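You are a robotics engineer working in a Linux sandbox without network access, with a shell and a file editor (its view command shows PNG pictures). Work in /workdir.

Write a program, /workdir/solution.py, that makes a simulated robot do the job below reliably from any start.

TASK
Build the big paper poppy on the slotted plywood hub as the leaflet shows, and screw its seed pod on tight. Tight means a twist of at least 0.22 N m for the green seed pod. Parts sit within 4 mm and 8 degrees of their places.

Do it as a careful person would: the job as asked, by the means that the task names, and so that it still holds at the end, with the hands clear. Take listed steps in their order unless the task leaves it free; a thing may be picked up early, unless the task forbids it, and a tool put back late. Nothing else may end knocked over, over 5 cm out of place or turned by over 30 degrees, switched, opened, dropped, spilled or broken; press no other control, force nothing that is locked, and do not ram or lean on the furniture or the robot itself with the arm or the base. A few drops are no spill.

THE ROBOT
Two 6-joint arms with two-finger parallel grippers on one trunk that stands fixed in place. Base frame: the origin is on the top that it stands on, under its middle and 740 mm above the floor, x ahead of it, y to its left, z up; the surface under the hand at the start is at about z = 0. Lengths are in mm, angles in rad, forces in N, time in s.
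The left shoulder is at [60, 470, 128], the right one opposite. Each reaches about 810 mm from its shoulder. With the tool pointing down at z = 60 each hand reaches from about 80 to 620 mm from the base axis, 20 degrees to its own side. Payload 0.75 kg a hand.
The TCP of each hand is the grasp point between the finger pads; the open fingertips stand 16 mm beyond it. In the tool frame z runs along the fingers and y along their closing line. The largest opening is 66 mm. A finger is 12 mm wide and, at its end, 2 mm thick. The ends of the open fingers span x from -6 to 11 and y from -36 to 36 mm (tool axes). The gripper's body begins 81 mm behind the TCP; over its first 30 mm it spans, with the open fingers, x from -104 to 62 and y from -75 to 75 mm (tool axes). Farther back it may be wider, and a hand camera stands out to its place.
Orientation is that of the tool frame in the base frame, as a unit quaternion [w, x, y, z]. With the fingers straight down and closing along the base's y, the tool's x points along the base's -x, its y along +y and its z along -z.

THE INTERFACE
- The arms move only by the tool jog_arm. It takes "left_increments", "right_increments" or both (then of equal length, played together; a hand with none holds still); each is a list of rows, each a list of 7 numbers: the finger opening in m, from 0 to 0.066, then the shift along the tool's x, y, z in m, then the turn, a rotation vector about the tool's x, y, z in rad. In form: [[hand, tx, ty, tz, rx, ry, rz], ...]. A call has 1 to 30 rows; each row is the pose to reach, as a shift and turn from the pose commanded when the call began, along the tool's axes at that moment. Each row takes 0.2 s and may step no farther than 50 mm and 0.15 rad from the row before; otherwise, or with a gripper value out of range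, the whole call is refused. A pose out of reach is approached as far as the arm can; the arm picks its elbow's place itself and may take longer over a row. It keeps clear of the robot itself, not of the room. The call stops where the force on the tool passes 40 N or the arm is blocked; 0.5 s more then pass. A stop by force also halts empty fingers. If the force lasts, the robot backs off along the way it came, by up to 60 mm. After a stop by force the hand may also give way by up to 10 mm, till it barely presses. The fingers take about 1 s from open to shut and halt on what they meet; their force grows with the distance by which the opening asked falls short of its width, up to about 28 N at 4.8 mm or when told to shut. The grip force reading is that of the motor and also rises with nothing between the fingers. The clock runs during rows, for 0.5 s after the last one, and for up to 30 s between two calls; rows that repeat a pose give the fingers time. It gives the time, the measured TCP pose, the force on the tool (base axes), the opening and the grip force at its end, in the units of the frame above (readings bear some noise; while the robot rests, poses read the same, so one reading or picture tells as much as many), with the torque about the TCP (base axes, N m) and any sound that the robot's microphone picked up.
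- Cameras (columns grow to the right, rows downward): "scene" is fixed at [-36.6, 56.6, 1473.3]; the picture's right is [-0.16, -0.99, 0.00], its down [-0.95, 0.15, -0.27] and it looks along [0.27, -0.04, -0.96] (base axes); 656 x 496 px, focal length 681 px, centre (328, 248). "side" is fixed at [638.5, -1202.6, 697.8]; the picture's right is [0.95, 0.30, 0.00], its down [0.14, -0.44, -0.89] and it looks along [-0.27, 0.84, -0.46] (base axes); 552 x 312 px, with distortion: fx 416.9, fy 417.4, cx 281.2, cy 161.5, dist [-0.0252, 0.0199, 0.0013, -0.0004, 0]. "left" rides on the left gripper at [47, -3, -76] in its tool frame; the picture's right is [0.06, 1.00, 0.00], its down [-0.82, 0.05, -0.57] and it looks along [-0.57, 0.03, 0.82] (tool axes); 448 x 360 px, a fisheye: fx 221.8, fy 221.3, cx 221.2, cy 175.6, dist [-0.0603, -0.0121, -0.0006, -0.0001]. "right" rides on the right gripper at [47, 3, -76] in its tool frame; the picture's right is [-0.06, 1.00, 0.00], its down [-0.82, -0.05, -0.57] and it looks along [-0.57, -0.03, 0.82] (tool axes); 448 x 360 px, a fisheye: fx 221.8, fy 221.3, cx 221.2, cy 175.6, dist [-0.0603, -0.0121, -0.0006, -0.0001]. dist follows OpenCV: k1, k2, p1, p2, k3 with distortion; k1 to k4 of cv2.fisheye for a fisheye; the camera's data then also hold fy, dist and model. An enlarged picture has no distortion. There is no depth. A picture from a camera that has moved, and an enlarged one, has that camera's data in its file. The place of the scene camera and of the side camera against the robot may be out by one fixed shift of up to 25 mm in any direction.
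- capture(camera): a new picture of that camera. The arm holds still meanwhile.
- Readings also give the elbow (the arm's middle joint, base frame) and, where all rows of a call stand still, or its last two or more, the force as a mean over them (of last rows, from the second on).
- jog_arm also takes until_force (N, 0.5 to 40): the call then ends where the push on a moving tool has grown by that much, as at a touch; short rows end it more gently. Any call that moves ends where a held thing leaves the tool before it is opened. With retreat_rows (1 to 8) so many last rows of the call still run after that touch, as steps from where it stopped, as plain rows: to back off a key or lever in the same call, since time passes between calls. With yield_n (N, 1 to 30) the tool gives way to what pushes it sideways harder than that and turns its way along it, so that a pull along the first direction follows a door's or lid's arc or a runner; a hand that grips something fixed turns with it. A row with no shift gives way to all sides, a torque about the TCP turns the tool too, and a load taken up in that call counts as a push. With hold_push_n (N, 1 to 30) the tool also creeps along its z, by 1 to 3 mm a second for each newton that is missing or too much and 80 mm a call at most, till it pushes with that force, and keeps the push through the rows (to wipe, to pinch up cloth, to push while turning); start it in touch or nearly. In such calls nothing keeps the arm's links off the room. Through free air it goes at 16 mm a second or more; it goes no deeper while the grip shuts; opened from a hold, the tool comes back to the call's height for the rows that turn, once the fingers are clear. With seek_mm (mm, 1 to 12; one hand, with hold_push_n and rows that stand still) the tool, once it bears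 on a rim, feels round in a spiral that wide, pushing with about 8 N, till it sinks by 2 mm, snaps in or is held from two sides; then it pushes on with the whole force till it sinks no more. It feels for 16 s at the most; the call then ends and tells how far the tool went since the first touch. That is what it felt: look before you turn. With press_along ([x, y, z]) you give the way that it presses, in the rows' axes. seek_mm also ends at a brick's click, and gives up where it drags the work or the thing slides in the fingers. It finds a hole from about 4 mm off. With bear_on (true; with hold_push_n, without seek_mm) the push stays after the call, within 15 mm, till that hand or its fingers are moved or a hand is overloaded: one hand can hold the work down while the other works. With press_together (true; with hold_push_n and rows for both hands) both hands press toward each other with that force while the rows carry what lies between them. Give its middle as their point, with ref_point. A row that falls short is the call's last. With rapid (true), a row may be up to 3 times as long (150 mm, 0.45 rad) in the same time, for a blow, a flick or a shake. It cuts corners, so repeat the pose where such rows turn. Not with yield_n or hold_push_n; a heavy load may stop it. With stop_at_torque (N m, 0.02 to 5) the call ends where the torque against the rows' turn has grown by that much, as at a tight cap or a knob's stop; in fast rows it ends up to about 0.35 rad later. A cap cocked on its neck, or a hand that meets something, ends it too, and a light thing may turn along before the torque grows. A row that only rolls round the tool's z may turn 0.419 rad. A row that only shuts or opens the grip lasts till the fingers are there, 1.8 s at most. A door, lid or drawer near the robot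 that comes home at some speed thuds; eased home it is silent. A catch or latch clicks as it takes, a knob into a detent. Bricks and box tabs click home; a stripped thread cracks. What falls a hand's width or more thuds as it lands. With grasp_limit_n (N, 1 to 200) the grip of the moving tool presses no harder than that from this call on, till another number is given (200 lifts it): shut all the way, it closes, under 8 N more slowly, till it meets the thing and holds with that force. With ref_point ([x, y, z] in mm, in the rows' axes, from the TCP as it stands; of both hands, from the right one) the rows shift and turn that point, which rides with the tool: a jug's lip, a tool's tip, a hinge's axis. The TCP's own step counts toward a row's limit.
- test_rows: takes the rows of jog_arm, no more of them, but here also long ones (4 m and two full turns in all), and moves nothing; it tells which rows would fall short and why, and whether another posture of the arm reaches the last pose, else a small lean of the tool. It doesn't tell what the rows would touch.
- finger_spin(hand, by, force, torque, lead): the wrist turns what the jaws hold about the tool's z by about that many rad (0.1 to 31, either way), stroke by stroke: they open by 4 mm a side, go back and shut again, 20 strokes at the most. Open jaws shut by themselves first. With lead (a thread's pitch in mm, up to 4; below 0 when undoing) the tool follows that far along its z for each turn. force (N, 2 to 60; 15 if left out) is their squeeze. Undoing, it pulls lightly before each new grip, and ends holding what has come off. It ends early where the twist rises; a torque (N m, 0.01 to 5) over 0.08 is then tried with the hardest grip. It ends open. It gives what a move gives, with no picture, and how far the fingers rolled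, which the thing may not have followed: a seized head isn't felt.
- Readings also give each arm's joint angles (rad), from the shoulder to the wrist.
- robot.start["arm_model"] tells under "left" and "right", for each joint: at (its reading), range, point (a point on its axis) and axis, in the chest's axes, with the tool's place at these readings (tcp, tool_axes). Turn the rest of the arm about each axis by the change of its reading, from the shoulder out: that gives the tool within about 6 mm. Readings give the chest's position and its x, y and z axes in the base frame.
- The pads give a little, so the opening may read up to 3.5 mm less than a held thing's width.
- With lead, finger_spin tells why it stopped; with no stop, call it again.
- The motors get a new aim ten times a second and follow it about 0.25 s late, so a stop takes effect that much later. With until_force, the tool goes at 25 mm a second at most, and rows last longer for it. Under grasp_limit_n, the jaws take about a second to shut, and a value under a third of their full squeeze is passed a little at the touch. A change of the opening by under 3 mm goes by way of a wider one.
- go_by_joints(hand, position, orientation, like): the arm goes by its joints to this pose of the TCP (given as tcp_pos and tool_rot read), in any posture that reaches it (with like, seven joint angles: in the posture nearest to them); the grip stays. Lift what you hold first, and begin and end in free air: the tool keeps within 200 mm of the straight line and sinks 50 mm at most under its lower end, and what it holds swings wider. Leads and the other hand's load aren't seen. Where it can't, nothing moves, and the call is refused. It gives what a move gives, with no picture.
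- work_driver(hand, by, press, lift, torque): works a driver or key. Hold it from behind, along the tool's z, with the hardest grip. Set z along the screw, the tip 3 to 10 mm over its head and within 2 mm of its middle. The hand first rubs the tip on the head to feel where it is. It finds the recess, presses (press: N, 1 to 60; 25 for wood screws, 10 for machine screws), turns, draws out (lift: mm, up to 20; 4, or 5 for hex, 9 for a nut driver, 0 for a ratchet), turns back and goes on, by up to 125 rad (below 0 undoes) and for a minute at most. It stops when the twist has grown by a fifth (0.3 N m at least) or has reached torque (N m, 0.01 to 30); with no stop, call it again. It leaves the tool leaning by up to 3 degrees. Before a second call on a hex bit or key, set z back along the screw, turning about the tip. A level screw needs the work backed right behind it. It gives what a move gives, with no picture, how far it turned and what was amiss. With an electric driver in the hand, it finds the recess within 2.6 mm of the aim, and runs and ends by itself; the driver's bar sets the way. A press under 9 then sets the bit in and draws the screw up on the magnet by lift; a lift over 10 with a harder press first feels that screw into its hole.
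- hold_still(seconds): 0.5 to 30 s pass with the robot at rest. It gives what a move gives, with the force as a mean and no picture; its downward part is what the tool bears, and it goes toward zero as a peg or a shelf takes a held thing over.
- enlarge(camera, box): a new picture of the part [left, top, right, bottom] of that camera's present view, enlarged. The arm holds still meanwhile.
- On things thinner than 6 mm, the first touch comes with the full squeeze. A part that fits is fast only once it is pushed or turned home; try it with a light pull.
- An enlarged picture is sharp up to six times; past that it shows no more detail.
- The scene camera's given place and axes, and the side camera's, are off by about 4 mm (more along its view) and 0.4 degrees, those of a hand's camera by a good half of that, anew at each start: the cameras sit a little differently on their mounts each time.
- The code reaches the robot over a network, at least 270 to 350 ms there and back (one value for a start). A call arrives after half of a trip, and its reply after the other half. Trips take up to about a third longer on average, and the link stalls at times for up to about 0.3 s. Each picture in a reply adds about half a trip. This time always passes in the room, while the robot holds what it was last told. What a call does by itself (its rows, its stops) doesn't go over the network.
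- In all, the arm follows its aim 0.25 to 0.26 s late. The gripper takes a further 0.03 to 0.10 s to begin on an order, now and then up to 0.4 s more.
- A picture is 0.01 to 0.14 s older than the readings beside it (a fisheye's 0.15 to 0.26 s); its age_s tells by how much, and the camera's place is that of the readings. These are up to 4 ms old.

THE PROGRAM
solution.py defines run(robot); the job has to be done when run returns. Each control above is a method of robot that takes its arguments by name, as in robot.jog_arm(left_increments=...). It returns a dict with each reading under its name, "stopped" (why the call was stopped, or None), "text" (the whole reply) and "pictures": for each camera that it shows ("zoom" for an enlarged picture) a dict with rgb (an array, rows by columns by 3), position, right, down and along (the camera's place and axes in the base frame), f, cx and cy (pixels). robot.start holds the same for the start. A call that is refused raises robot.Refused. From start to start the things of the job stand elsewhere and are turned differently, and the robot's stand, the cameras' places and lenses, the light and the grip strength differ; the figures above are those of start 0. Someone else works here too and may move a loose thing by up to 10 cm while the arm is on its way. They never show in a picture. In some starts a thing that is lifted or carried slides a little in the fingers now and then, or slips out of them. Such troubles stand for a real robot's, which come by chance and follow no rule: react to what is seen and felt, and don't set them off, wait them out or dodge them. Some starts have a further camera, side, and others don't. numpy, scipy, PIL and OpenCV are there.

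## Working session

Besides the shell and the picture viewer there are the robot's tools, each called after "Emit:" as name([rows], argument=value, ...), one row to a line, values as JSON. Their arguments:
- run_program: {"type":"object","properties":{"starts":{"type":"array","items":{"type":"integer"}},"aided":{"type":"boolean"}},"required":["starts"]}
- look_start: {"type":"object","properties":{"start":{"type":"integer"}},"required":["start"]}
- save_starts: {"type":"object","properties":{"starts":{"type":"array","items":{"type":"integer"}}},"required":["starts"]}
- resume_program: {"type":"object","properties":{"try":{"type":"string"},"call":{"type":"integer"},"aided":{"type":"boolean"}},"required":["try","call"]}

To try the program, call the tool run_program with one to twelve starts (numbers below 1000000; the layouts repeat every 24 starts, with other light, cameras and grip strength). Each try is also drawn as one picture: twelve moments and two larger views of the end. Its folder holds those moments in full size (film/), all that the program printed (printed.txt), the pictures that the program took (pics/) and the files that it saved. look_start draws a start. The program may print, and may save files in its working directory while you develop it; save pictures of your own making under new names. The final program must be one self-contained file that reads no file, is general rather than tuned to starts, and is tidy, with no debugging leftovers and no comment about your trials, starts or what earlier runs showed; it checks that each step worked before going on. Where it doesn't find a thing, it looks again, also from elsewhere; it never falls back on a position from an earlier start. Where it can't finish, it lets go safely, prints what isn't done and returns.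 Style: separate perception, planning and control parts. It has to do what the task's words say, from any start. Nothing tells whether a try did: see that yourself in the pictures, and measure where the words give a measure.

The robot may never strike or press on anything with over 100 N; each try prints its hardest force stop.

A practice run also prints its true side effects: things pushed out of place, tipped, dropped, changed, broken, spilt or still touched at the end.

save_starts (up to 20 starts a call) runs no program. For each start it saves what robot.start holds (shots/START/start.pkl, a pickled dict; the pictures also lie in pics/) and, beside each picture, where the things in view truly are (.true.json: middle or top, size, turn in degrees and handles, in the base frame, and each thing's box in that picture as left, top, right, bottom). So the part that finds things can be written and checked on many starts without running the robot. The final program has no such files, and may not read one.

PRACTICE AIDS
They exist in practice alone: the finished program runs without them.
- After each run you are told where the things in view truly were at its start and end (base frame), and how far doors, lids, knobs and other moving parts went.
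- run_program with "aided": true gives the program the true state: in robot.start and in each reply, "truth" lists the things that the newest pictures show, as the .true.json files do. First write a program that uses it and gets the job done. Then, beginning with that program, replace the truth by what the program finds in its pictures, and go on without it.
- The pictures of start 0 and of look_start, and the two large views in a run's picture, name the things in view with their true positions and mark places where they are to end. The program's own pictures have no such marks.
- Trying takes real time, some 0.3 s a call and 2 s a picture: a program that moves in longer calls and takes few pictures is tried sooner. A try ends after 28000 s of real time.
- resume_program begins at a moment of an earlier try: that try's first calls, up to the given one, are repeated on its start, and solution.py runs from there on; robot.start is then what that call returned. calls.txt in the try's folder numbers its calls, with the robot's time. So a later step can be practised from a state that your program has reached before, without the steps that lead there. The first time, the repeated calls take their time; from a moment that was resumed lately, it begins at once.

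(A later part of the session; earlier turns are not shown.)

```bash
cd /workdir/dev; cat src/50_job.py
```

```text
# ======================================================================================
# The job
# ======================================================================================

NAMES = {"large": "large petal", "small": "small petal", "ring": "stamen ring", "pod": "seed pod", "hub": "hub"}

# The heights above its seat at which a part meets the rim, has surely gone in and is home, and the force for that.
Entry = namedtuple("Entry", "rim inside home force")
ENTRIES = {"large": Entry(16.0, 12.5, 2.0, 10), "small": Entry(16.0, 12.5, 2.0, 10),
           "ring": Entry(22.0, 18.5, 2.0, 4), "pod": Entry(10.0, 9.0, 9.0, 4)}


class Builder:
    """Looks, plans one move, makes it and checks it, until the poppy is built."""

    CALIBRATION_VIEWS = ((0.0, 0.5, 120), (1.3, 0.3, 150), (-1.3, 0.15, 110), (2.5, 0.2, 110))  # roll, lean, reach
    LOOKOUTS = ((130, 150), (330, 150), (230, 420), (480, 380), (250, 580), (30, 250))
    HALF_STROKE, POD_OPENING = 2.75, 48.0
    SEATING_TWIST, FINAL_TWIST = 0.16, 0.28  # N m; the job asks for 0.22

    def __init__(self, robot):
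        self.robot, self.rig, self.world = robot, Rig(robot.start), World()
        self.planner, self.eyes = Planner(self.rig, self.world), Eyes(robot, self.rig)
        self.arms = {side: Arm(robot, self.rig, side) for side in SIDES}
        self.calibrated, self.tight = False, False
        self.twist, self.idle_twists = 0.0, [0.1]  # what the pod has borne, and the readings while it ran free
        self.move, self.grip = None, None  # the move under way, and its part's pose in the tool's axes while held

    # ---- getting about

    def travel(self, arm, angles):
        """Take a free route to a posture, with the other arm out of the way."""
        for other in self.arms.values():
            if other is not arm and angles is not PARKED[arm.side]:
                self.park(other)
        load = self.move.part if arm.keeps_hold() else None
        opening = arm.gap if load else max(arm.gap, arm.opening)
        width = arm.gap if load else min(arm.gap, arm.opening)
        arm.follow(self.planner.route(arm.side, arm.angles, angles, width, opening, load, self.grip))

    def hover(self, arm, tool, height=HOVER):
        opening = arm.gap if arm.keeps_hold() else max(arm.gap, arm.opening)
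        self.travel(arm, self.planner.off_foot(arm.side, shift(z=height) @ tool, opening))

    def nearest_arm(self, part):
        return min(self.arms.values(), key=lambda arm: np.linalg.norm(arm.kin.shoulder - part.pose[:3, 3]))

    def park(self, arm):
        if abs(arm.angles[0] - PARKED[arm.side][0]) > 0.1:
            self.travel(arm, PARKED[arm.side])
            arm.resync()

    def go_and_look(self, arm, point, reach, roll=0.0, lean=0.0):
        angles = self.planner.viewpoint(arm.side, point, reach, roll, lean)
        if angles is None:
            raise Setback("there is no clear view")
        arm.opening = WIDE_OPEN
        self.travel(arm, angles)

    # ---- looking

    def scene_view(self):
        for arm in self.arms.values():
            self.park(arm)
        view = self.eyes.whole("scene")
        for arm in self.arms.values():
            for hull in arm_hulls(arm.kin, arm.angles):
                view.cover(hull)
        view.cover(drum(POLE_FOOT, 0, 20))
        return view

    def survey(self):
        """Bring the world up to date from the scene camera, and hunt with the hands' cameras for what it misses."""
        view = self.scene_view()
        if not self.calibrated:
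            self.world.map_fixtures(view)
        self.world.review(view)
        for (x, y), (side, sign) in itertools.product(self.LOOKOUTS, zip(SIDES, (1, -1))):
            if not self.world.missing() or (self.world.hub and not self.calibrated):
                return
            self.go_and_look(self.arms[side], np.array([x, sign * y, 0.0]), 260)
            self.world.review(self.eyes.from_hand(self.arms[side]))
        if self.world.hub is None:
            raise Setback("the hub is nowhere to be seen")

    def calibrate(self):
        """Look at the hub from several sides with each hand, and find the rig's errors from that."""
        world, seen_in_scene = self.world, self.world.hub.pose
        self.rig.sightings = []
        for arm in self.arms.values():
            for roll, lean, reach in self.CALIBRATION_VIEWS:
                top = carry(world.hub.pose, (0, 0, HUB_TOP))
                self.go_and_look(arm, top, reach, roll, lean)
                view = self.eyes.from_hand(arm, top, 110)
                fit = sight_flower(view, world, 60, (0.1, 0.1, 0.1, 10, 10, 15))
                if fit:
                    self.rig.add_sighting(arm.side, view, fit)
            if sum(sighting[0] == arm.side for sighting in self.rig.sightings) < 3:
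                raise Setback("the hub isn't where it was")
            world.hub.pose, misfit = self.rig.calibrate(world.hub.pose)
            if misfit > 8:
                raise Setback("the views of the hub disagree")
        self.rig.scene_shift += world.hub.pose[:3, 3] - seen_in_scene[:3, 3]
        world.map_fixtures(self.scene_view())
        world.loose, self.calibrated = [], True

    def find_flower(self, arm, roll=0.0):
        """Go and take a close look at the flower; gives the view."""
        top = carry(self.world.hub.pose, (0, 0, HUB_TOP))
        self.go_and_look(arm, top, 150, roll)
        view = self.eyes.from_hand(arm, top, 130)
        self.measure_flower(view, 40)
        return view

    def measure_flower(self, view, reach):
        """Update the hub's pose from a view; it is looked for farther afield if it isn't within reach."""
        doubt = (0.004, 0.004, 0.05, 4, 4, 2)
        fit = sight_flower(view, self.world, reach, doubt) or sight_flower(view, self.world, 50, doubt)
        if fit is None:
            raise Setback("the hub isn't where it was")
        self.world.hub.pose = frame(rot_z(heading(fit.pose)), fit.pose[:3, 3])

    def inspect(self, arm, part, roll=0.0):
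        """Take a close look at a part."""
        if part.kind == "hub":
            self.find_flower(arm, roll)
            return
        middle = carry(part.pose, CLOUDS[part.kind].mean(0) * (0.8, 1, 1))
        best = None
        for reach, turn, radius in ((135, 0.0, 110 if part.kind in BLADES else 70), (190, -1.2, 200), (135, 1.2, 110)):
            self.go_and_look(arm, middle, reach, roll + np.copysign(1, roll) * turn)
            fit = sight_loose(self.eyes.from_hand(arm, middle, radius), self.world, part)
            if fit and (best is None or fit.share > best.share):
                best, part.pose = fit, fit.pose
                middle = carry(part.pose, CLOUDS[part.kind].mean(0) * (0.8, 1, 1))
            if best and best.share > 0.75:
                break
        if best is None:
            self.world.forget(part)
            raise Setback(f"a {NAMES[part.kind]} isn't where it was")

    def measure_grip(self, arm):
        """See how the held part sits in the fingers; tells whether it could be made out."""
        kind = self.move.part.kind
        looks = [((35, 0, 30), 75, True), ((4, 0, 14), 42, False)] if kind in BLADES else [((0, 0, 14), 42, True)]
        for point, radius, roughly in looks:
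            view = self.eyes.from_hand(arm, carry(arm.pose @ self.grip, point), radius)
            grip = sight_held(view, kind, self.grip, roughly)
            if grip is None:
                return not roughly
            self.grip = grip
        return True

    # ---- picking up and putting down

    def pick_up(self, arm, part, grasp):
        petal = part.kind in BLADES
        arm.opening = WIDE_OPEN if petal else grasp.opening
        self.hover(arm, part.pose @ grasp.tool)
        if part.kind == "hub":
            self.measure_flower(self.eyes.from_hand(arm, part.pose[:3, 3], 100), 6)
        else:
            view = self.eyes.from_hand(arm, carry(part.pose, (25, 0, 25) if petal else (0, 0, 8)), 70 if petal else 48)
            doubt = (0.04, 0.04, 0.03, 2, 2, 2) if petal else (LEVEL, LEVEL, LEVEL, 2, 2, 1.5)
            fit = refine(view, resting_outline(part.kind, part.pose), part.pose, doubt, 3)
            if fit.share < 0.75:
                anew = sight_loose(view, self.world, part)
                fit = anew if anew and anew.share > fit.share + 0.05 else fit
            change = difference(part.pose, fit.pose) if petal else np.r_[0, 0, 0, fit.pose[:3, 3] - part.pose[:3, 3]]
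            part.pose = fit.pose if petal else frame(part.pose[:3, :3], fit.pose[:3, 3])
            if fit.share < 0.6 or np.linalg.norm(change[:3]) > 12 * DEG or np.linalg.norm(change[3:]) > 15:
                raise Setback(f"the {NAMES[part.kind]} has moved")
        tool, clear = part.pose @ grasp.tool, 18.0
        if part.kind in ("ring", "pod"):
            clear = carry(part.pose, CLOUDS[part.kind])[:, 2].max() + 5 - carry(tool, (PAD_X, 0, FINGER_TIP))[2]
        arm.opening = grasp.opening
        if arm.kin.foot_room(self.rig.angles_for(arm.side, tool), arm.gap) < 25:
            arm.grip(grasp.opening)
        self.come_down(arm, tool, clear, (PAD_X, 0, 12))
        if not arm.seize(grasp.width):
            raise Setback(f"the fingers missed the {NAMES[part.kind]}")
        self.grip = inverse(arm.pose) @ part.pose
        self.grip[1, 3] -= carry(self.grip, carry(grasp.tool, (PAD_X, 0, 12)))[1]
        aside = self.planner.way_out(part)
        if aside.any():
            arm.glide(shift(*aside + 3 * UP) @ arm.pose, 3)
        arm.rise(HOVER, 8)

    def come_down(self, arm, tool, clear, point):
        """Line a point of the tool up at a clear height above a pose, and sink onto that pose."""
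        arm.glide(shift(z=clear + 12) @ tool)
        arm.close_in(shift(z=clear) @ tool, point, 1.1)
        arm.sink(arm.pose[2, 3] - tool[2, 3], 5)
        if arm.pose[2, 3] - tool[2, 3] > 6:
            raise Setback("the fingers have landed on something")

    def let_go(self, arm):
        part, pose = self.move.part, arm.pose @ self.grip
        arm.grip(self.move.grasp.opening)
        part.pose, self.grip = pose, None
        arm.rise(HOVER + 5, 8)

    def put_down(self, arm):
        self.hover(arm, self.move.goal @ inverse(self.grip))
        if self.move.part.kind != "hub" and self.measure_grip(arm) and not self.planner.onward(self.move, self.grip):
            self.move = self.planner.giving_up(self.move, self.grip)
            self.hover(arm, self.move.goal @ inverse(self.grip))
        tool = self.move.goal @ inverse(self.grip)
        arm.glide(shift(z=22) @ tool)
        arm.close_in(shift(z=11) @ tool, (0, 0, 0), 3.0, 2)
        arm.sink(arm.pose[2, 3] - tool[2, 3] + 1.5)
        self.let_go(arm)
        self.move.part.pose = self.move.goal

    def push(self, arm):
        """Push a lying petal toward the move's goal, and see that it has gone along."""
        part, grasp, start = self.move.part, self.move.grasp, self.move.part.pose
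        arm.grip(grasp.opening)
        self.hover(arm, start @ grasp.tool)
        self.come_down(arm, start @ grasp.tool, 24, (PAD_X, 0, FINGER_TIP))
        arm.glide(self.move.goal @ grasp.tool, 4)
        arm.rise(HOVER, 8)
        part.pose = self.move.goal
        self.inspect(arm, part)
        tip = BLADES[part.kind].tip
        if np.linalg.norm(carry(part.pose, tip) - carry(start, tip)) < 12:
            raise Setback(f"the {NAMES[part.kind]} hasn't followed the push")

    # ---- fitting

    def seat_pose(self):
        """The held part's pose when it is home; ring and pod keep the turn that was planned."""
        kind, pose = PLACES[self.move.place]
        seat = self.world.hub.pose @ pose
        return seat if kind in BLADES else frame(self.move.goal[:3, :3], seat[:3, 3])

    def offset(self, arm):
        """Where the held part is, seen from its seat."""
        return (inverse(self.seat_pose()) @ arm.pose @ self.grip)[:3, 3]

    def measure_seat(self, arm):
        """Measure the hub past the held part; gives the part's offset from its seat."""
        between = (carry(self.world.hub.pose, (0, 0, HUB_TOP)) + (arm.pose @ self.grip)[:3, 3]) / 2
        view = self.eyes.from_hand(arm, between, 72)
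        cover_part(view, self.move.part.kind, view.tool @ self.grip)
        self.measure_flower(view, 3)
        return (inverse(self.seat_pose()) @ view.tool @ self.grip)[:3, 3]

    def approach(self, arm):
        """Carry the held part to the flower, measure both, and plan anew if either has shifted.

        A peg is measured outward of its slot, where it doesn't merge with the slot's dark mouth.
        """
        kind = self.move.part.kind
        for attempt in range(4):
            tool = self.seat_pose() @ inverse(self.grip)
            self.hover(arm, self.seat_pose() @ shift(x=20 * (kind in BLADES)) @ inverse(self.grip),
                       ENTRIES[kind].rim + 26 + 10 * attempt)
            if not self.measure_grip(arm):
                continue
            self.measure_seat(arm)
            change = difference(tool, self.seat_pose() @ inverse(self.grip))
            if np.linalg.norm(change[:3]) < 4 * DEG and np.linalg.norm(change[3:]) < 6:
                return
            move = self.planner.onward(self.move, self.grip)
            if move is None:
                break
            self.move = move
        raise Setback(f"the {NAMES[kind]} can't be fitted as it sits in the fingers")

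    def line_up(self, arm, height):
        """Bring the held part to a height straight above its seat."""
        arm.glide(shift(z=height + 16) @ self.seat_pose() @ inverse(self.grip))
        for within in (0.8, 0.8, 1.6, 2.0, 2.4):
            arm.close_in(shift(z=height) @ self.seat_pose() @ inverse(self.grip), self.grip[:3, 3], 0.6)
            if np.linalg.norm(self.measure_seat(arm)[:2]) < within:
                return
        raise Setback(f"the {NAMES[self.move.part.kind]} can't be lined up")

    def fit_in(self, arm):
        """Lower the held part into its slot or onto the stud, and press it home."""
        kind = self.move.part.kind
        entry = ENTRIES[kind]
        for _ in range(3):
            self.approach(arm)
            self.line_up(arm, entry.rim + 4)
            arm.sink(self.offset(arm)[2] - entry.rim + 8)
            if self.offset(arm)[2] > entry.inside:
                arm.seek(4, 8)
            if self.offset(arm)[2] <= entry.inside:
                break
            arm.rise(24, 6)
        else:
            raise Setback(f"the {NAMES[kind]} won't go in")
        if kind != "pod":
            with contextlib.suppress(Setback):
                arm.glide(shift(z=-self.offset(arm)[2]) @ arm.pose, 3, learn=False)
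                for _ in range(4):
                    before = self.offset(arm)[2]
                    arm.bear_down(entry.force)
                    if before - self.offset(arm)[2] < 0.5 and self.offset(arm)[2] < entry.home:
                        break
        self.let_go(arm)

    def press_home(self, arm, pose):
        """Press on a peg's head with the shut fingertips."""
        tool = frame(arm.pose[:3, :3], carry(pose, (0, 0, PEG_HEIGHT))) @ shift(-PAD_X, 0, -FINGER_TIP)
        arm.grip(0)
        self.come_down(arm, shift(z=1) @ tool, 6, (PAD_X, 0, FINGER_TIP))
        for _ in range(4):
            arm.bear_down(18)
        arm.rise(HOVER - 10, 8)
        arm.grip(self.move.grasp.opening)

    def confirm(self, arm):
        """See that the part just let go sits in its place, and only then count it as fitted."""
        world, part, place = self.world, self.move.part, self.move.place
        world.fitted.add(place)
        world.loose.remove(part)
        seen, above, middle = None, arm.angles, carry(world.hub.pose @ PLACES[place][1], (0, 0, 20))
        for attempt in range(4):
            with contextlib.suppress(Setback):
                if seen is not None and part.kind in BLADES:
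                    self.travel(arm, above)
                    self.press_home(arm, seen)
                elif attempt:
                    self.go_and_look(arm, middle, 130, above[5] + (-1) ** attempt * 0.4 * attempt)
                seen, view = None, self.eyes.from_hand(arm, middle, 85)
                self.measure_flower(view, 6)
                seen = sight_fitted(view, world, place)
                if seen is not None and is_home(place, inverse(world.hub.pose) @ seen):
                    return
        world.fitted.remove(place)
        if seen is not None:
            world.loose.append(Part(part.kind, seen))
        raise Setback(f"the {NAMES[part.kind]} doesn't sit right")

    def adopt(self, part):
        """Take over a petal that is found standing in a slot."""
        place = self.world.place_of(part)
        goal, grasp = self.world.hub.pose @ PLACES[place][1], GRASPS[part.kind][0]
        side = min(SIDES, key=lambda side: self.planner.strain_at(side, self.planner.space(part), goal @ grasp.tool, grasp))
        self.move = Move(0.0, side, part, grasp, goal, place)
        self.hover(self.arms[side], goal @ grasp.tool, HOVER + 5)
        self.confirm(self.arms[side])
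        self.move = None

    # ---- screwing

    def measure_pod(self, arm, height):
        """Measure the flower, and how far the pod stands above its seat."""
        view = self.eyes.from_hand(arm, carry(self.world.hub.pose, (0, 0, 45)), 54)
        self.measure_flower(view, 6)
        pose = sight_fitted(view, self.world, "pod", height)
        if pose is None:
            raise Setback("the seed pod isn't on the stud")
        return carry(inverse(self.world.hub.pose @ PLACES["pod"][1]), pose[:3, 3])[2]

    def over_pod(self, arm, height):
        """The tool's pose with the pod on its roll axis and the wrist wound back."""
        pod = carry(self.world.hub.pose @ PLACES["pod"][1], (0, 0, height))
        angles = self.rig.angles_for(arm.side, frame(DOWN, pod + (FINGER_TIP + 13) * UP))
        angles[5] = -self.HALF_STROKE
        return self.rig.tool(arm.side, angles)

    def stroke(self, arm, height):
        """Turn the pod on by one stroke, bearing on it so that the hub stays put; tells whether it came to a stop."""
        if not arm.seize(2 * POD_RADIUS - 2):
            raise Setback("the fingers missed the seed pod")
        arm.bear_down(6 if height > POD_TRAVEL - 2 else 12)
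        rate = 0.4 if height > 2.6 else 0.1
        stopped = any(arm.roll(self.HALF_STROKE, rate, THREAD_PITCH, stop_at_torque=self.SEATING_TWIST) for _ in range(2))
        self.idle_twists += [abs(arm.moment[2])] * (not stopped)
        arm.relax()
        return stopped

    def tighten(self, arm):
        """Twist the seated pod, bearing on it harder each time that the hub gives way first."""
        for force in (12, 14, 16, 18, 21, 24):
            arm.bear_down(force)
            arm.roll(0.16, 0.03)
            twist = abs(arm.moment[2]) - np.percentile(self.idle_twists, 75)
            tips = carry(inverse(self.world.hub.pose @ PLACES["pod"][1]), carry(arm.pose, (0, 0, FINGER_TIP)))
            if tips[2] < 2 or not arm.keeps_hold():
                break
            self.twist = max(self.twist, twist)
            if self.twist >= self.FINAL_TWIST:
                break
        arm.relax()

    def screw(self):
        """Turn the pod down stroke by stroke until it is seated and tight."""
        arm = self.nearest_arm(self.world.hub)
        self.twist = 0.0
        self.find_flower(arm)
        arm.opening = self.POD_OPENING
        self.hover(arm, self.over_pod(arm, POD_TRAVEL))
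        heights = [self.measure_pod(arm, POD_TRAVEL / 2)]
        self.come_down(arm, self.over_pod(arm, heights[0]), POD_TOP - 4, (0, 0, 8))
        for _ in range(20):
            arm.close_in(self.over_pod(arm, heights[-1]), (0, 0, 8), 0.8, 4)
            stopped = self.stroke(arm, heights[-1])
            if stopped and heights[-1] < 3 and arm.angles[5] < self.HALF_STROKE - 0.7:
                self.tighten(arm)
            if stopped and heights[-1] >= 3:
                arm.roll(-self.HALF_STROKE - arm.angles[5], 0.3, THREAD_PITCH)
                arm.relax()
            arm.grip(self.POD_OPENING)
            arm.roll(-self.HALF_STROKE - arm.angles[5])
            arm.relax()
            heights.append(self.measure_pod(arm, heights[-1]))
            self.tight = self.twist >= self.FINAL_TWIST and heights[-1] < 2
            if self.tight or (len(heights) > 4 and heights[-1] > POD_TRAVEL - 1.5):
                break
        arm.rise(HOVER + 10, 8)
        if not self.tight and heights[-1] > POD_TRAVEL - 1.5:
            self.world.fitted.remove("pod")
            self.world.loose.append(Part("pod", self.world.hub.pose @ PLACES["pod"][1] @ shift(z=heights[-1])))
        if not self.tight:
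            raise Setback("the seed pod won't screw down")

    # ---- the whole

    def make_move(self):
        """Plan a move, look closely at its part, plan again, and carry the move out."""
        inspected = []
        while True:
            move = self.move = self.planner.next_move()
            if move is None:
                part = next((part for part in self.world.due() if part not in inspected), None)
                if part is None:
                    raise Setback("no arm can get on from here")
                self.inspect(self.nearest_arm(part), part)
            elif move.part in inspected:
                break
            else:
                part = move.part
                self.inspect(self.arms[move.side], part, self.rig.angles_for(move.side, part.pose @ move.grasp.tool)[5])
            inspected.append(part)
            if self.world.place_of(part) is not None:
                self.adopt(part)
                return
        arm = self.arms[self.move.side]
        if self.move.grasp.width == self.move.grasp.opening:
            self.push(arm)
        elif self.move.place is None:
            self.pick_up(arm, self.move.part, self.move.grasp)
            self.put_down(arm)
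        else:
            self.pick_up(arm, self.move.part, self.move.grasp)
            self.fit_in(arm)
            self.confirm(arm)
        self.move = None

    def recover(self):
        """After a setback: set down what is still in the hand, and get the hands clear."""
        move = self.move
        if move is not None:
            self.planner.failures.update([move.part, move.place, (move.side, id(move.grasp))])
        if self.grip is not None:
            arm = self.arms[move.side]
            with contextlib.suppress(Setback):
                if arm.keeps_hold():
                    arm.rise(20, 6)
                    self.move = self.planner.giving_up(move, self.grip)
                    self.put_down(arm)
            if self.grip is not None:
                arm.holding = None
                if arm.gap > 3:
                    arm.touch_down(arm.pose[2, 3] - 25)
                self.world.forget(move.part)
        self.move, self.grip = None, None
        for arm in self.arms.values():
            with contextlib.suppress(Setback):
                if arm.opening == 0:
                    arm.grip(min(arm.gap + 16, WIDE_OPEN))
                if arm.pose[2, 3] < 120:
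                    arm.rise(HOVER, 8)

    def step(self):
        self.survey()
        if not self.calibrated:
            self.calibrate()
        elif self.world.open_places():
            self.make_move()
        else:
            self.screw()

    def build(self):
        for arm in self.arms.values():
            arm.resync()
        self.world.map_fixtures(self.rig.view("scene", self.robot.start["pictures"]["scene"]))
        self.work()

    def work(self):
        patience = Counter({stage: 20 for stage in range(len(PLACES) + 1)})  # steps left for each stage of the flower
        while not self.tight and patience[len(self.world.fitted)] > 0:
            patience[len(self.world.fitted)] -= 1
            try:
                self.step()
            except Setback as setback:
                print(f"Setback: {setback}.")
                patience[len(self.world.fitted)] -= 1
                self.recover()
        for arm in self.arms.values():
            with contextlib.suppress(Setback):
                self.park(arm)

    def report(self):
        left_out = Counter(NAMES[PLACES[place][0]] for place in self.world.open_places())
        undone = [f"{count} x {name} not fitted" for name, count in left_out.items()]
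        undone += ["the seed pod is not screwed tight"] * (not self.tight)
        if undone:
            return "Not done: " + ", ".join(undone) + "."
        return f"The poppy is built, and its seed pod has borne a twist of {self.twist:.2f} N m."


def run(robot):
    builder = Builder(robot)
    builder.build()
    print(builder.report())
```

```bash
cd /workdir/dev; cat src/40_control.py src/28_world.py src/29_sight.py
```

```text
# ======================================================================================
# Control: the arms and the cameras
# ======================================================================================

class Setback(Exception):
    """A step didn't work out; the job looks again and goes on from there."""


class Arm:
    """Moves one tool along true poses, against the friction and sag of its soft joints.

    A joint stands still while its lag (reading less command) is within band of centre. To move it,
    the command has to lead by band; the arm learns both from each move.
    """

    BAND = np.array([5.0, 13.0, 5.5, 1.5, 2.5, 5.0]) / 1000
    STILL = np.array([0.8, 1.2, 1.2, 1.5, 1.5, 3.0]) / 1000
    STIFFNESS = 255000.0  # N mm for each rad of lag
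    ROW_SHIFT, ROW_TURN = 46.0, 0.14

    def __init__(self, robot, rig, side):
        self.robot, self.rig, self.side, self.kin = robot, rig, side, rig.arms[side]
        self.band, self.centre, self.sense = self.BAND.copy(), np.zeros(6), np.zeros(6)
        self.opening, self.holding = WIDE_OPEN, None  # the opening asked for, and the width of what is held
        self.note(robot.start)
        self.command = self.angles.copy()

    def note(self, reply):
        self.reply = reply
        self.angles = self.rig.read_angles(self.side, reply)
        self.force = np.array(reply[self.side + "_ft_force"], float)
        self.moment = np.array(reply[self.side + "_moment"], float)
        self.gap = float(reply[self.side + "_opening"])

    @property
    def pose(self):
        return self.rig.tool(self.side, self.angles)

    def rows(self, commands):
        back = inverse(self.kin.forward(self.command))
        steps = [back @ self.kin.forward(command) for command in commands]
        return np.array([np.r_[self.opening / 1000, step[:3, 3] / 1000, turn_vector(step)] for step in steps])

    def subdivide(self, commands):
        """Put in further commands wherever two lie more than a row apart."""
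        result, last = [], self.command
        for command in commands:
            count = 1
            while not self.fits_rows([last + (command - last) * k / count for k in range(count + 1)]):
                count += 1 + count // 8
            result += [last + (command - last) * k / count for k in range(1, count + 1)]
            last = command
        return result

    def fits_rows(self, commands):
        poses = [self.kin.forward(command) for command in commands]
        return all(distance(a, b) < self.ROW_SHIFT and np.trace(a[:3, :3].T @ b[:3, :3]) > 1 + 2 * np.cos(self.ROW_TURN)
                   for a, b in zip(poses, poses[1:]))

    def jog(self, rows, **options):
        try:
            self.note(self.robot.jog_arm(**{self.side + "_increments": np.asarray(rows).tolist()}, **options))
        except self.robot.Refused as refusal:
            self.relax()
            raise Setback(f"the {self.side} arm refused a move: {refusal}") from refusal
        short = re.search(r"out of reach[^:]*: row ([\d, ]+)", self.reply["text"])
        if short and int(re.findall(r"\d+", short[1])[-1]) == len(rows):
            self.relax()
            raise Setback(f"the {self.side} arm can't reach there")
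        return self.reply["stopped"]

    def keeps_hold(self):
        return self.holding is not None and abs(self.gap - self.holding) < 4

    def send(self, commands, **options):
        """Play joint commands as rows, in as few calls as may be."""
        commands = self.subdivide(commands)
        while commands:
            rows = self.rows(commands[:30])
            fine = np.linalg.norm(np.diff(rows[:, 4:], axis=0), axis=1) < 0.149
            count = len(rows) if fine.all() else int(fine.argmin()) + 1
            stopped = self.jog(rows[:count], **options)
            if stopped:
                self.relax()
                raise Setback(f"the {self.side} arm stopped: {stopped}")
            self.command, commands = commands[count - 1], commands[count:]
        if self.holding is not None and not self.keeps_hold():
            raise Setback(f"something has slipped in the {self.side} hand")

    def follow(self, targets, learn=True, **options):
        """Lead the joints through the given readings."""
        before, earlier_sense = self.angles, self.sense
        place, commands = before.copy(), []
        for target in targets:
            moves = np.abs(target - place) > self.STILL
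            sense = np.sign(target - place) * moves
            place = np.where(moves, target, place)
            commands.append(place - self.centre + sense * self.band)
        self.send(commands, **options)
        if not learn:
            self.sense = np.zeros(6)
            return
        lag = self.angles - self.command
        short = (targets[-1] - self.angles) * sense
        reverses = (sense * earlier_sense < 0) & (np.abs(targets[-1] - before) < 0.06)
        self.band = np.clip(self.band + 0.2 * short * reverses, 0.6 * self.BAND, 1.6 * self.BAND)
        trust = np.clip(np.abs(targets[-1] - before)[:3].max() / 0.1, 0.4, 1.0)
        found = np.where(sense != 0, lag + sense * self.band, np.clip(self.centre, lag - self.band, lag + self.band))
        self.centre = self.centre + trust * (found - self.centre)
        self.sense = np.where(sense != 0, sense, earlier_sense)

    def glide(self, goal, step=25.0, **options):
        """Move the tool along a straight line, step mm a row."""
        way = difference(self.pose, goal)
        count = int(max(np.linalg.norm(way[3:]) / step, np.linalg.norm(way[:3]) / 0.12)) + 1
        poses = [self.pose @ nudge(way * k / count) for k in range(1, count + 1)]
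        self.follow([self.rig.angles_for(self.side, pose) for pose in poses], **options)

    def rise(self, height, step=10.0):
        self.glide(shift(z=height) @ self.pose, step)

    def touch_down(self, depth):
        """Go straight down until the tool or its load meets something, by depth mm at the most."""
        with contextlib.suppress(Setback):
            self.glide(shift(z=-depth) @ self.pose, 5, learn=False, until_force=6)

    def downward(self, tool):
        """How the readings change for each mm that the tool sinks."""
        return (self.rig.angles_for(self.side, shift(z=-10) @ tool) - self.rig.angles_for(self.side, tool)) / 10

    def close_in(self, goal, point, within, tries=5):
        """Come down onto a pose until a point of the tool is within so many mm sideways of its aim.

        Each try takes the same run-up, so that friction does the same each time and can be allowed for,
        and leaves every joint ready to go on sinking.
        """
        target, down = self.rig.angles_for(self.side, goal), self.downward(goal)
        sense = np.where(down < 0, -1.0, 1.0)
        run_up = 9 * down + 0.005 * sense
        for _ in range(tries):
            aim = target - self.centre + sense * self.band
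            start = aim - run_up - 2 * sense * self.band
            self.send([start] * 2 + [aim - run_up * share for share in (0.9, 0.55, 0.25, 0.0)])
            self.centre = self.centre + 0.8 * (self.angles - target)
            miss = carry(goal, point) - carry(self.pose, point)
            if np.linalg.norm(miss[:2]) < within and abs(miss[2]) < 1.5:
                break
        self.sense = sense

    def sink(self, depth, step=3.0):
        """Go on down from where close_in ended."""
        pose, here = self.pose, self.rig.angles_for(self.side, self.pose)
        count = int(depth / step) + 1
        self.send([self.command + self.rig.angles_for(self.side, shift(z=-depth * k / count) @ pose) - here for k in range(1, count + 1)])

    def levers(self):
        """The torque on each joint, in N mm, for each newton that the tool presses down with."""
        outward = np.array([np.cos(self.angles[0]), np.sin(self.angles[0]), 0])
        shoulder, elbow, wrist = ((self.pose[:3, 3] - joint) @ outward for joint in self.kin.joints_at(self.angles))
        return np.array([0, shoulder, elbow, 0, wrist, 0])

    def bear_down(self, force):
        """Press straight down on what the tool rests on, with about that many newtons."""
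        levers = self.levers()
        lead = self.band * np.sign(levers) * (np.abs(levers) > 20) + force * levers / self.STIFFNESS
        self.send([self.angles - self.centre + lead * share for share in (0.5, 0.8, 1.0)])

    def seek(self, width, force):
        """Let the tool feel for a hole below it."""
        self.jog([[self.opening / 1000] + [0.0] * 6] * 3, hold_push_n=force, seek_mm=width, press_along=(-self.pose[2, :3]).tolist())
        self.relax()

    def roll(self, angle, rate=0.4, pitch=0.0, **options):
        """Turn about the tool's own z, rate rad a row, following a thread; tells whether the turn was cut short."""
        count, sink = int(abs(angle) / rate) + 1, pitch * angle / (2 * np.pi)
        stopped = self.jog([[self.opening / 1000, 0, 0, sink * share / 1000, 0, 0, angle * share]
                            for share in np.arange(1, count + 1) / count], **options)
        self.command = self.command + self.downward(self.pose) * sink + (0, 0, 0, 0, 0, angle)
        return bool(stopped)

    def grip(self, opening):
        """Open or shut the fingers, with the arm bearing on nothing."""
        rows = 1 if opening == 0 else 2 + int(abs(opening - self.gap) / 14)
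        self.opening, self.holding = float(opening), None
        self.send([self.angles - self.centre] * rows)

    def seize(self, width):
        """Shut the fingers; tells whether they have met something of about that width."""
        self.grip(0)
        self.holding = self.gap if abs(self.gap - width) < 4 else None
        return self.keeps_hold()

    def relax(self):
        """Take the present posture as the command, after the robot has moved or stopped by itself."""
        self.command, self.sense = self.angles - self.centre, np.zeros(6)
        self.resync()

    def resync(self):
        """Tell the robot the command outright, so that both agree on it."""
        pose = self.kin.forward(self.command)
        x, y, z, w = Rotation.from_matrix(pose[:3, :3]).as_quat().tolist()
        try:
            self.note(self.robot.go_by_joints(hand=self.side, position=pose[:3, 3].tolist(), orientation=[w, x, y, z],
                                              like=list(self.reply[self.side + "_joint angles"])))
        except self.robot.Refused:
            self.command = self.angles.copy()


class Eyes:
    """Takes pictures and turns them into views."""


    def __init__(self, robot, rig):
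        self.robot, self.rig = robot, rig

    def whole(self, camera):
        return self.rig.view(camera, self.robot.capture(camera=camera)["pictures"][camera])

    def close_up(self, camera, point, radius, tool=None):
        """A view of the ball of that radius round a point, enlarged if that shows more."""
        lens = self.rig.view(camera, self.robot.start["pictures"][camera])
        if tool is not None:
            lens.pose = tool @ self.rig.mount(camera)
        half = radius * lens.scale(point)
        if half < 0.45 * lens.size.min():
            middle = np.clip(lens.project(point), half, lens.size - half)
            zoom = self.robot.enlarge(camera=camera, box=np.r_[middle - half, middle + half].round(1).tolist())["pictures"]["zoom"]
            if zoom["f"] > lens.focal[0]:
                return self.rig.view(camera, zoom)
        return self.whole(camera)

    def from_hand(self, arm, point=None, radius=None):
        """A view from an arm's camera, enlarged round a point if one is given, with the fingers marked off."""
        view = self.whole(arm.side) if point is None else self.close_up(arm.side, point, radius, arm.pose)
        for sign in (1, -1):
            view.cover(carry(view.tool, finger_hull(arm.gap, sign)[:8]), margin=1.2)
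            carriage = block((-24, arm.gap / 2 + 5, -72), (24, arm.gap / 2 + 45, -42), 12) * (1, sign, 1)
            view.cover(carry(view.tool, carriage), margin=0.5)
        return view


class World:
    """What is known of the table: where things are and how far the flower has got."""

    LOW, HIGH, PITCH = np.array([-120.0, -800.0]), np.array([780.0, 800.0]), 2.0

    def __init__(self):
        self.hub, self.fitted, self.loose = None, set(), []
        self.leaflet, self.boards, self.ground = None, [], None

    def open_places(self, kind=None):
        return [place for place, (belongs, _) in PLACES.items() if place not in self.fitted and kind in (None, belongs)]

    def due(self):
        """The loose parts of the kind that the leaflet asks for next."""
        return [part for part in self.loose if part.kind == PLACES[self.open_places()[0]][0]]

    def place_of(self, part):
        """The open place that a part counted as loose has in fact gone into, if any."""
        for place in self.open_places(part.kind):
            miss = difference(self.hub.pose @ RESTING[place][1], part.pose)
            if np.linalg.norm(miss[:3]) < 7 * DEG and np.linalg.norm(miss[3:5]) < 4 and miss[5] < 12 and part.kind in BLADES:
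                return place
        return None

    def missing(self):
        """The kinds of the things that are still to be found."""
        wanted = Counter(PLACES[place][0] for place in self.open_places()) - Counter(part.kind for part in self.loose)
        return ["hub"] * (self.hub is None) + list(wanted.elements())

    def map_fixtures(self, view):
        """Find the table top, the leaflet and the boards in a view of the whole table."""
        chart = Chart(view, self.LOW, self.HIGH, 0.0, self.PITCH)
        self.ground = cv2.morphologyEx((chart.material == TABLE).astype(np.uint8), cv2.MORPH_OPEN, np.ones((3, 3))) > 0
        coarse = Chart(view, self.LOW, self.HIGH, 0.0, 2 * self.PITCH)
        leaflet = search_leaflet(coarse)
        self.leaflet = leaflet.pose if leaflet.score > 0.3 else None
        self.boards = search_boards(self.table_only(coarse))

    def table_only(self, chart):
        """The chart without the leaflet's drawings and without what lies beyond the table's edges."""
        corners = self.LOW + self.PITCH * cv2.convexHull(cv2.findNonZero(self.ground.astype(np.uint8)))[:, 0]
        table = [Patch(np.c_[corners, np.zeros(len(corners))], "table", True)]
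        chart = chart.without(~chart.region(table, np.eye(4), 5))
        return chart if self.leaflet is None else chart.less([Patch(leaflet_face(), "card", True)], self.leaflet, 8)

    def unexplained(self, chart, save=None):
        """The chart without the leaflet and without all known parts save one."""
        chart = self.table_only(chart)
        for part in [self.hub] * (self.hub is not None) + self.loose:
            if part is not save:
                chart = chart.less(self.figure(part), part.pose)
        return chart

    def figure(self, part):
        return flower_figure(self.fitted) if part.kind == "hub" else FIGURES[part.kind]

    def off_boards(self, chart):
        """The chart without the boards' wood, which looks like the hub's."""
        for board in self.boards:
            chart = chart.without(chart.region(board_figure(board.half), board.pose, 5) & np.isin(chart.material, (PALE, BROWN)))
        return chart

    def review(self, view):
        """Forget what a view belies, and look in it for what is missing."""
        chart = self.table_only(Chart(view, self.LOW, self.HIGH, 10.0, self.PITCH))
        for part in [self.hub] * (self.hub is not None) + self.loose:
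            match = chart.match(self.figure(part), part.pose, 16)
            if match.clash > 0.22:
                self.forget(part)
            elif match.score > 0.5 and distance(match.pose, part.pose) > 12:
                part.pose = match.pose
        if self.hub is None:
            match = search_flower(self.off_boards(self.unexplained(chart)), self.fitted, (330, 0), 420)
            self.hub = Part("hub", match.pose) if match.score > 0.35 else None
        if set(BLADES) & set(self.missing()):
            for kind, match in search_petals(self.unexplained(chart)):
                if kind in self.missing():
                    self.loose.append(Part(kind, self.supported(kind, match.pose)))
        for kind in {"ring", "pod"} & set(self.missing()):
            match = search_round(self.unexplained(chart), kind, (330, 0), 700)
            if match.score > 0.5:
                self.loose.append(Part(kind, match.pose))
        for part in [self.hub] * (self.hub is not None) + self.loose:
            self.ground |= chart.region(self.figure(part), part.pose, 12)
        self.ground |= chart.material == TABLE

    def forget(self, part):
        if part is self.hub:
            self.hub = None
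        elif part in self.loose:
            self.loose.remove(part)

    def supported(self, kind, pose):
        """A petal's rough pose, made upright in a slot or a socket and lying anywhere else."""
        for slot in self.open_places(kind) * (self.hub is not None):
            seat = self.hub.pose @ RESTING[slot][1]
            if distance(seat, pose) < 20 and abs(wrap(heading(pose) - heading(seat))) < 0.15:
                return seat
        for board in self.boards:
            for socket in board.sockets():
                if np.linalg.norm((socket - pose[:3, 3])[:2]) < 22 and abs(wrap(heading(pose) - heading(board.pose), np.pi / 2)) < 0.15:
                    return frame(rot_z(heading(pose)) @ rot_y(SOCKET_PITCH), socket)
        lying = BLADES[kind].lying(heading(pose))
        return shift(*(carry(pose, BLADES[kind].middle) - carry(lying, BLADES[kind].middle))[:2]) @ lying


LEVEL = 0.002  # how far a thing that lies flat may seem to be tilted, in rad


def refine(view, outline, pose, doubt, reach):
    """Fit an outline that is already within reach mm of its edges."""
    reaches = [step for step in (8, 6, 4, 3, 2, 1.4, 1, 0.7, 0.5) if step <= reach] + [0.5]
    return align(view, outline, pose, doubt, reaches)


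def fit_petal(view, kind, guesses, doubt):
    """A petal's full pose from rough ones: first by its colours alone, then by its edges."""
    flat = plain(view)
    rough = max((align(flat, OUTLINES[kind], guess, doubt, (14, 11, 8, 6, 4, 3, 2, 2)) for guess in guesses), key=lambda fit: fit.count)
    return refine(view, OUTLINES[kind], rough.pose, np.multiply(doubt, 0.5), 2)


def fit_supported(view, kind, pose):
    """A petal's pose, given a rough one and that it rests on the table, in a socket or in a slot."""
    axes = np.kron(np.eye(2), pose[:3, :3])

    def prior(level, turn, sideways):
        return axes.T @ np.diag(1 / np.square([level, level, turn, sideways, sideways, 2.0])) @ axes
    outline = resting_outline(kind, pose)
    rough = align(plain(view), outline, pose, prior(0.01, 0.15, 10), (14, 11, 8, 6, 4, 3, 2, 2))
    return refine(view, outline, rough.pose, prior(0.025, 0.05, 4), 3)


def sight_flower(view, world, reach, doubt):
    """The hub's pose, within reach mm of where it is thought to be, or None."""
    pose, figure = world.hub.pose, flower_figure(world.fitted)
    if reach > 6:
        chart = world.off_boards(world.unexplained(Chart.around(view, pose[:3, 3], reach + 190, HUB_TOP), world.hub))
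        match = chart.search(figure, [pose @ turn for turn in headings((0, 0, 0), 24, 6)], reach, (-3, -1.5, 0, 1.5, 3))
        pose, reach = match.pose, 4
    fit = refine(view, flower_outline(world.fitted), pose, doubt, reach)
    return fit if fit.share > 0.6 and fit.count > 25 else None


def sight_loose(view, world, part):
    """A loose part's pose in a close view of the place where it is thought to be, or None."""
    chart = world.unexplained(Chart.around(view, part.pose[:3, 3], 230), part)
    if part.kind in BLADES:
        middle = BLADES[part.kind].middle
        found = [match.pose for kind, match in search_petals(chart) if kind == part.kind] or [part.pose]
        pose = min(found, key=lambda pose: np.linalg.norm(carry(pose, middle) - carry(part.pose, middle)))
        guesses = [chart.match(FIGURES[part.kind], part.pose, 40).pose, pose]
        guesses += [pose @ shift(*middle) @ frame(rot_x(roll * DEG)) @ shift(*-middle) for roll in (-14, 14)]
        free = fit_petal(view, part.kind, guesses, (0.3, 0.3, 0.2, 15, 15, 15))
        fits = [fit_supported(view, part.kind, world.supported(part.kind, rough)) for rough in (pose, free.pose)]
        fit = max(fits + [free], key=lambda fit: fit.share + fit.count / 400 - 0.04 * (fit is free))
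    else:
        match = search_round(chart, part.kind, part.pose[:3, 3], 130)
        fit = refine(view, OUTLINES[part.kind], match.pose, (LEVEL, LEVEL, LEVEL, 5, 5, 5), 4) if match.score > 0.45 else None
    return fit if fit and fit.share > 0.55 else None


def sight_held(view, kind, grip, roughly):
    """The pose, in the tool's axes, of the part between the fingers, or None."""
    if kind not in BLADES:
        fit = refine(view, OUTLINES[kind], view.tool @ grip, (0.02, 0.02, LEVEL, 3, 3, 2), 4 if roughly else 2)
    elif roughly:
        pads = carry(inverse(grip), (PAD_X, 0, 10))
        lever = np.block([[np.eye(3), np.zeros((3, 3))], [np.cross(np.eye(3), pads).T, np.eye(3)]])
        prior = lever.T @ np.diag(1 / np.square([0.04, 0.08, 0.04, 2.0, 1.0, 2.0])) @ lever
        fits = [refine(view, OUTLINES[kind], view.tool @ grip @ shift(*pads) @ frame(rot_y(swing * DEG)) @ shift(*-pads), prior, 4)
                for swing in (0, -9, 9, -18, 18, -30, 30, 45)]
        fit = max(fits, key=lambda fit: fit.share + fit.count / 200 + 0.1 * (fit is fits[0]))
    else:
        fit = refine(view, OUTLINES[kind], view.tool @ grip, (0.01, 0.015, 0.01, 1, 1, 1), 1.4)
    return inverse(view.tool) @ fit.pose if fit.share > 0.55 and fit.count > 15 else None


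def sight_fitted(view, world, place, height=POD_TRAVEL):
    """The pose of the part in a place on the flower, or None; a pod is expected at some height above its seat."""
    kind, pose = RESTING[place]
    doubt = (0.03, 0.05, 0.02, 0.7, 0.7, 5) if kind in BLADES else (0.01, 0.01, LEVEL, 0.5, 0.5, 5)
    guess = world.hub.pose @ pose @ shift(z=height * (kind == "pod"))
    fit = refine(view, fitted_outline(place, world.fitted), guess, doubt, 3)
    return fit.pose if fit.share > (0.55 if kind in BLADES else 0.4) else None


def is_home(place, pose):
    """Whether a part at this pose in the hub's frame is fitted; the pod only has to stand on the stud."""
    miss = difference(RESTING[place][1], pose)
    highest = POD_TRAVEL + 3 if place == "pod" else 3.0
    return np.linalg.norm(miss[:3]) < 3.5 * DEG and np.linalg.norm(miss[3:5]) < 2.5 and miss[5] < highest


def cover_part(view, kind, pose):
    for patch in FIGURES[kind]:
        view.cover(carry(pose, patch.points), patch.convex, 1.0 if patch.convex else 3.0)


def arm_hulls(kinematics, angles):
    """Convex clouds that take in an arm's foot, links and hand."""
    shoulder, elbow, wrist = kinematics.joints_at(angles)
    ball = np.r_[drum(42, -35, 35, 8), circle(55, 0, 8)]
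    hand = carry(kinematics.forward(angles), np.concatenate([block(*box) for box in HAND_BOXES] + [finger_hull(WIDE_OPEN, 1), finger_hull(WIDE_OPEN, -1)]))
    return [drum(ARM_FOOT, 0, 20) + shoulder * (1, 1, 0), np.r_[ball + shoulder, ball + elbow], np.r_[ball + elbow, ball + wrist], hand]
```

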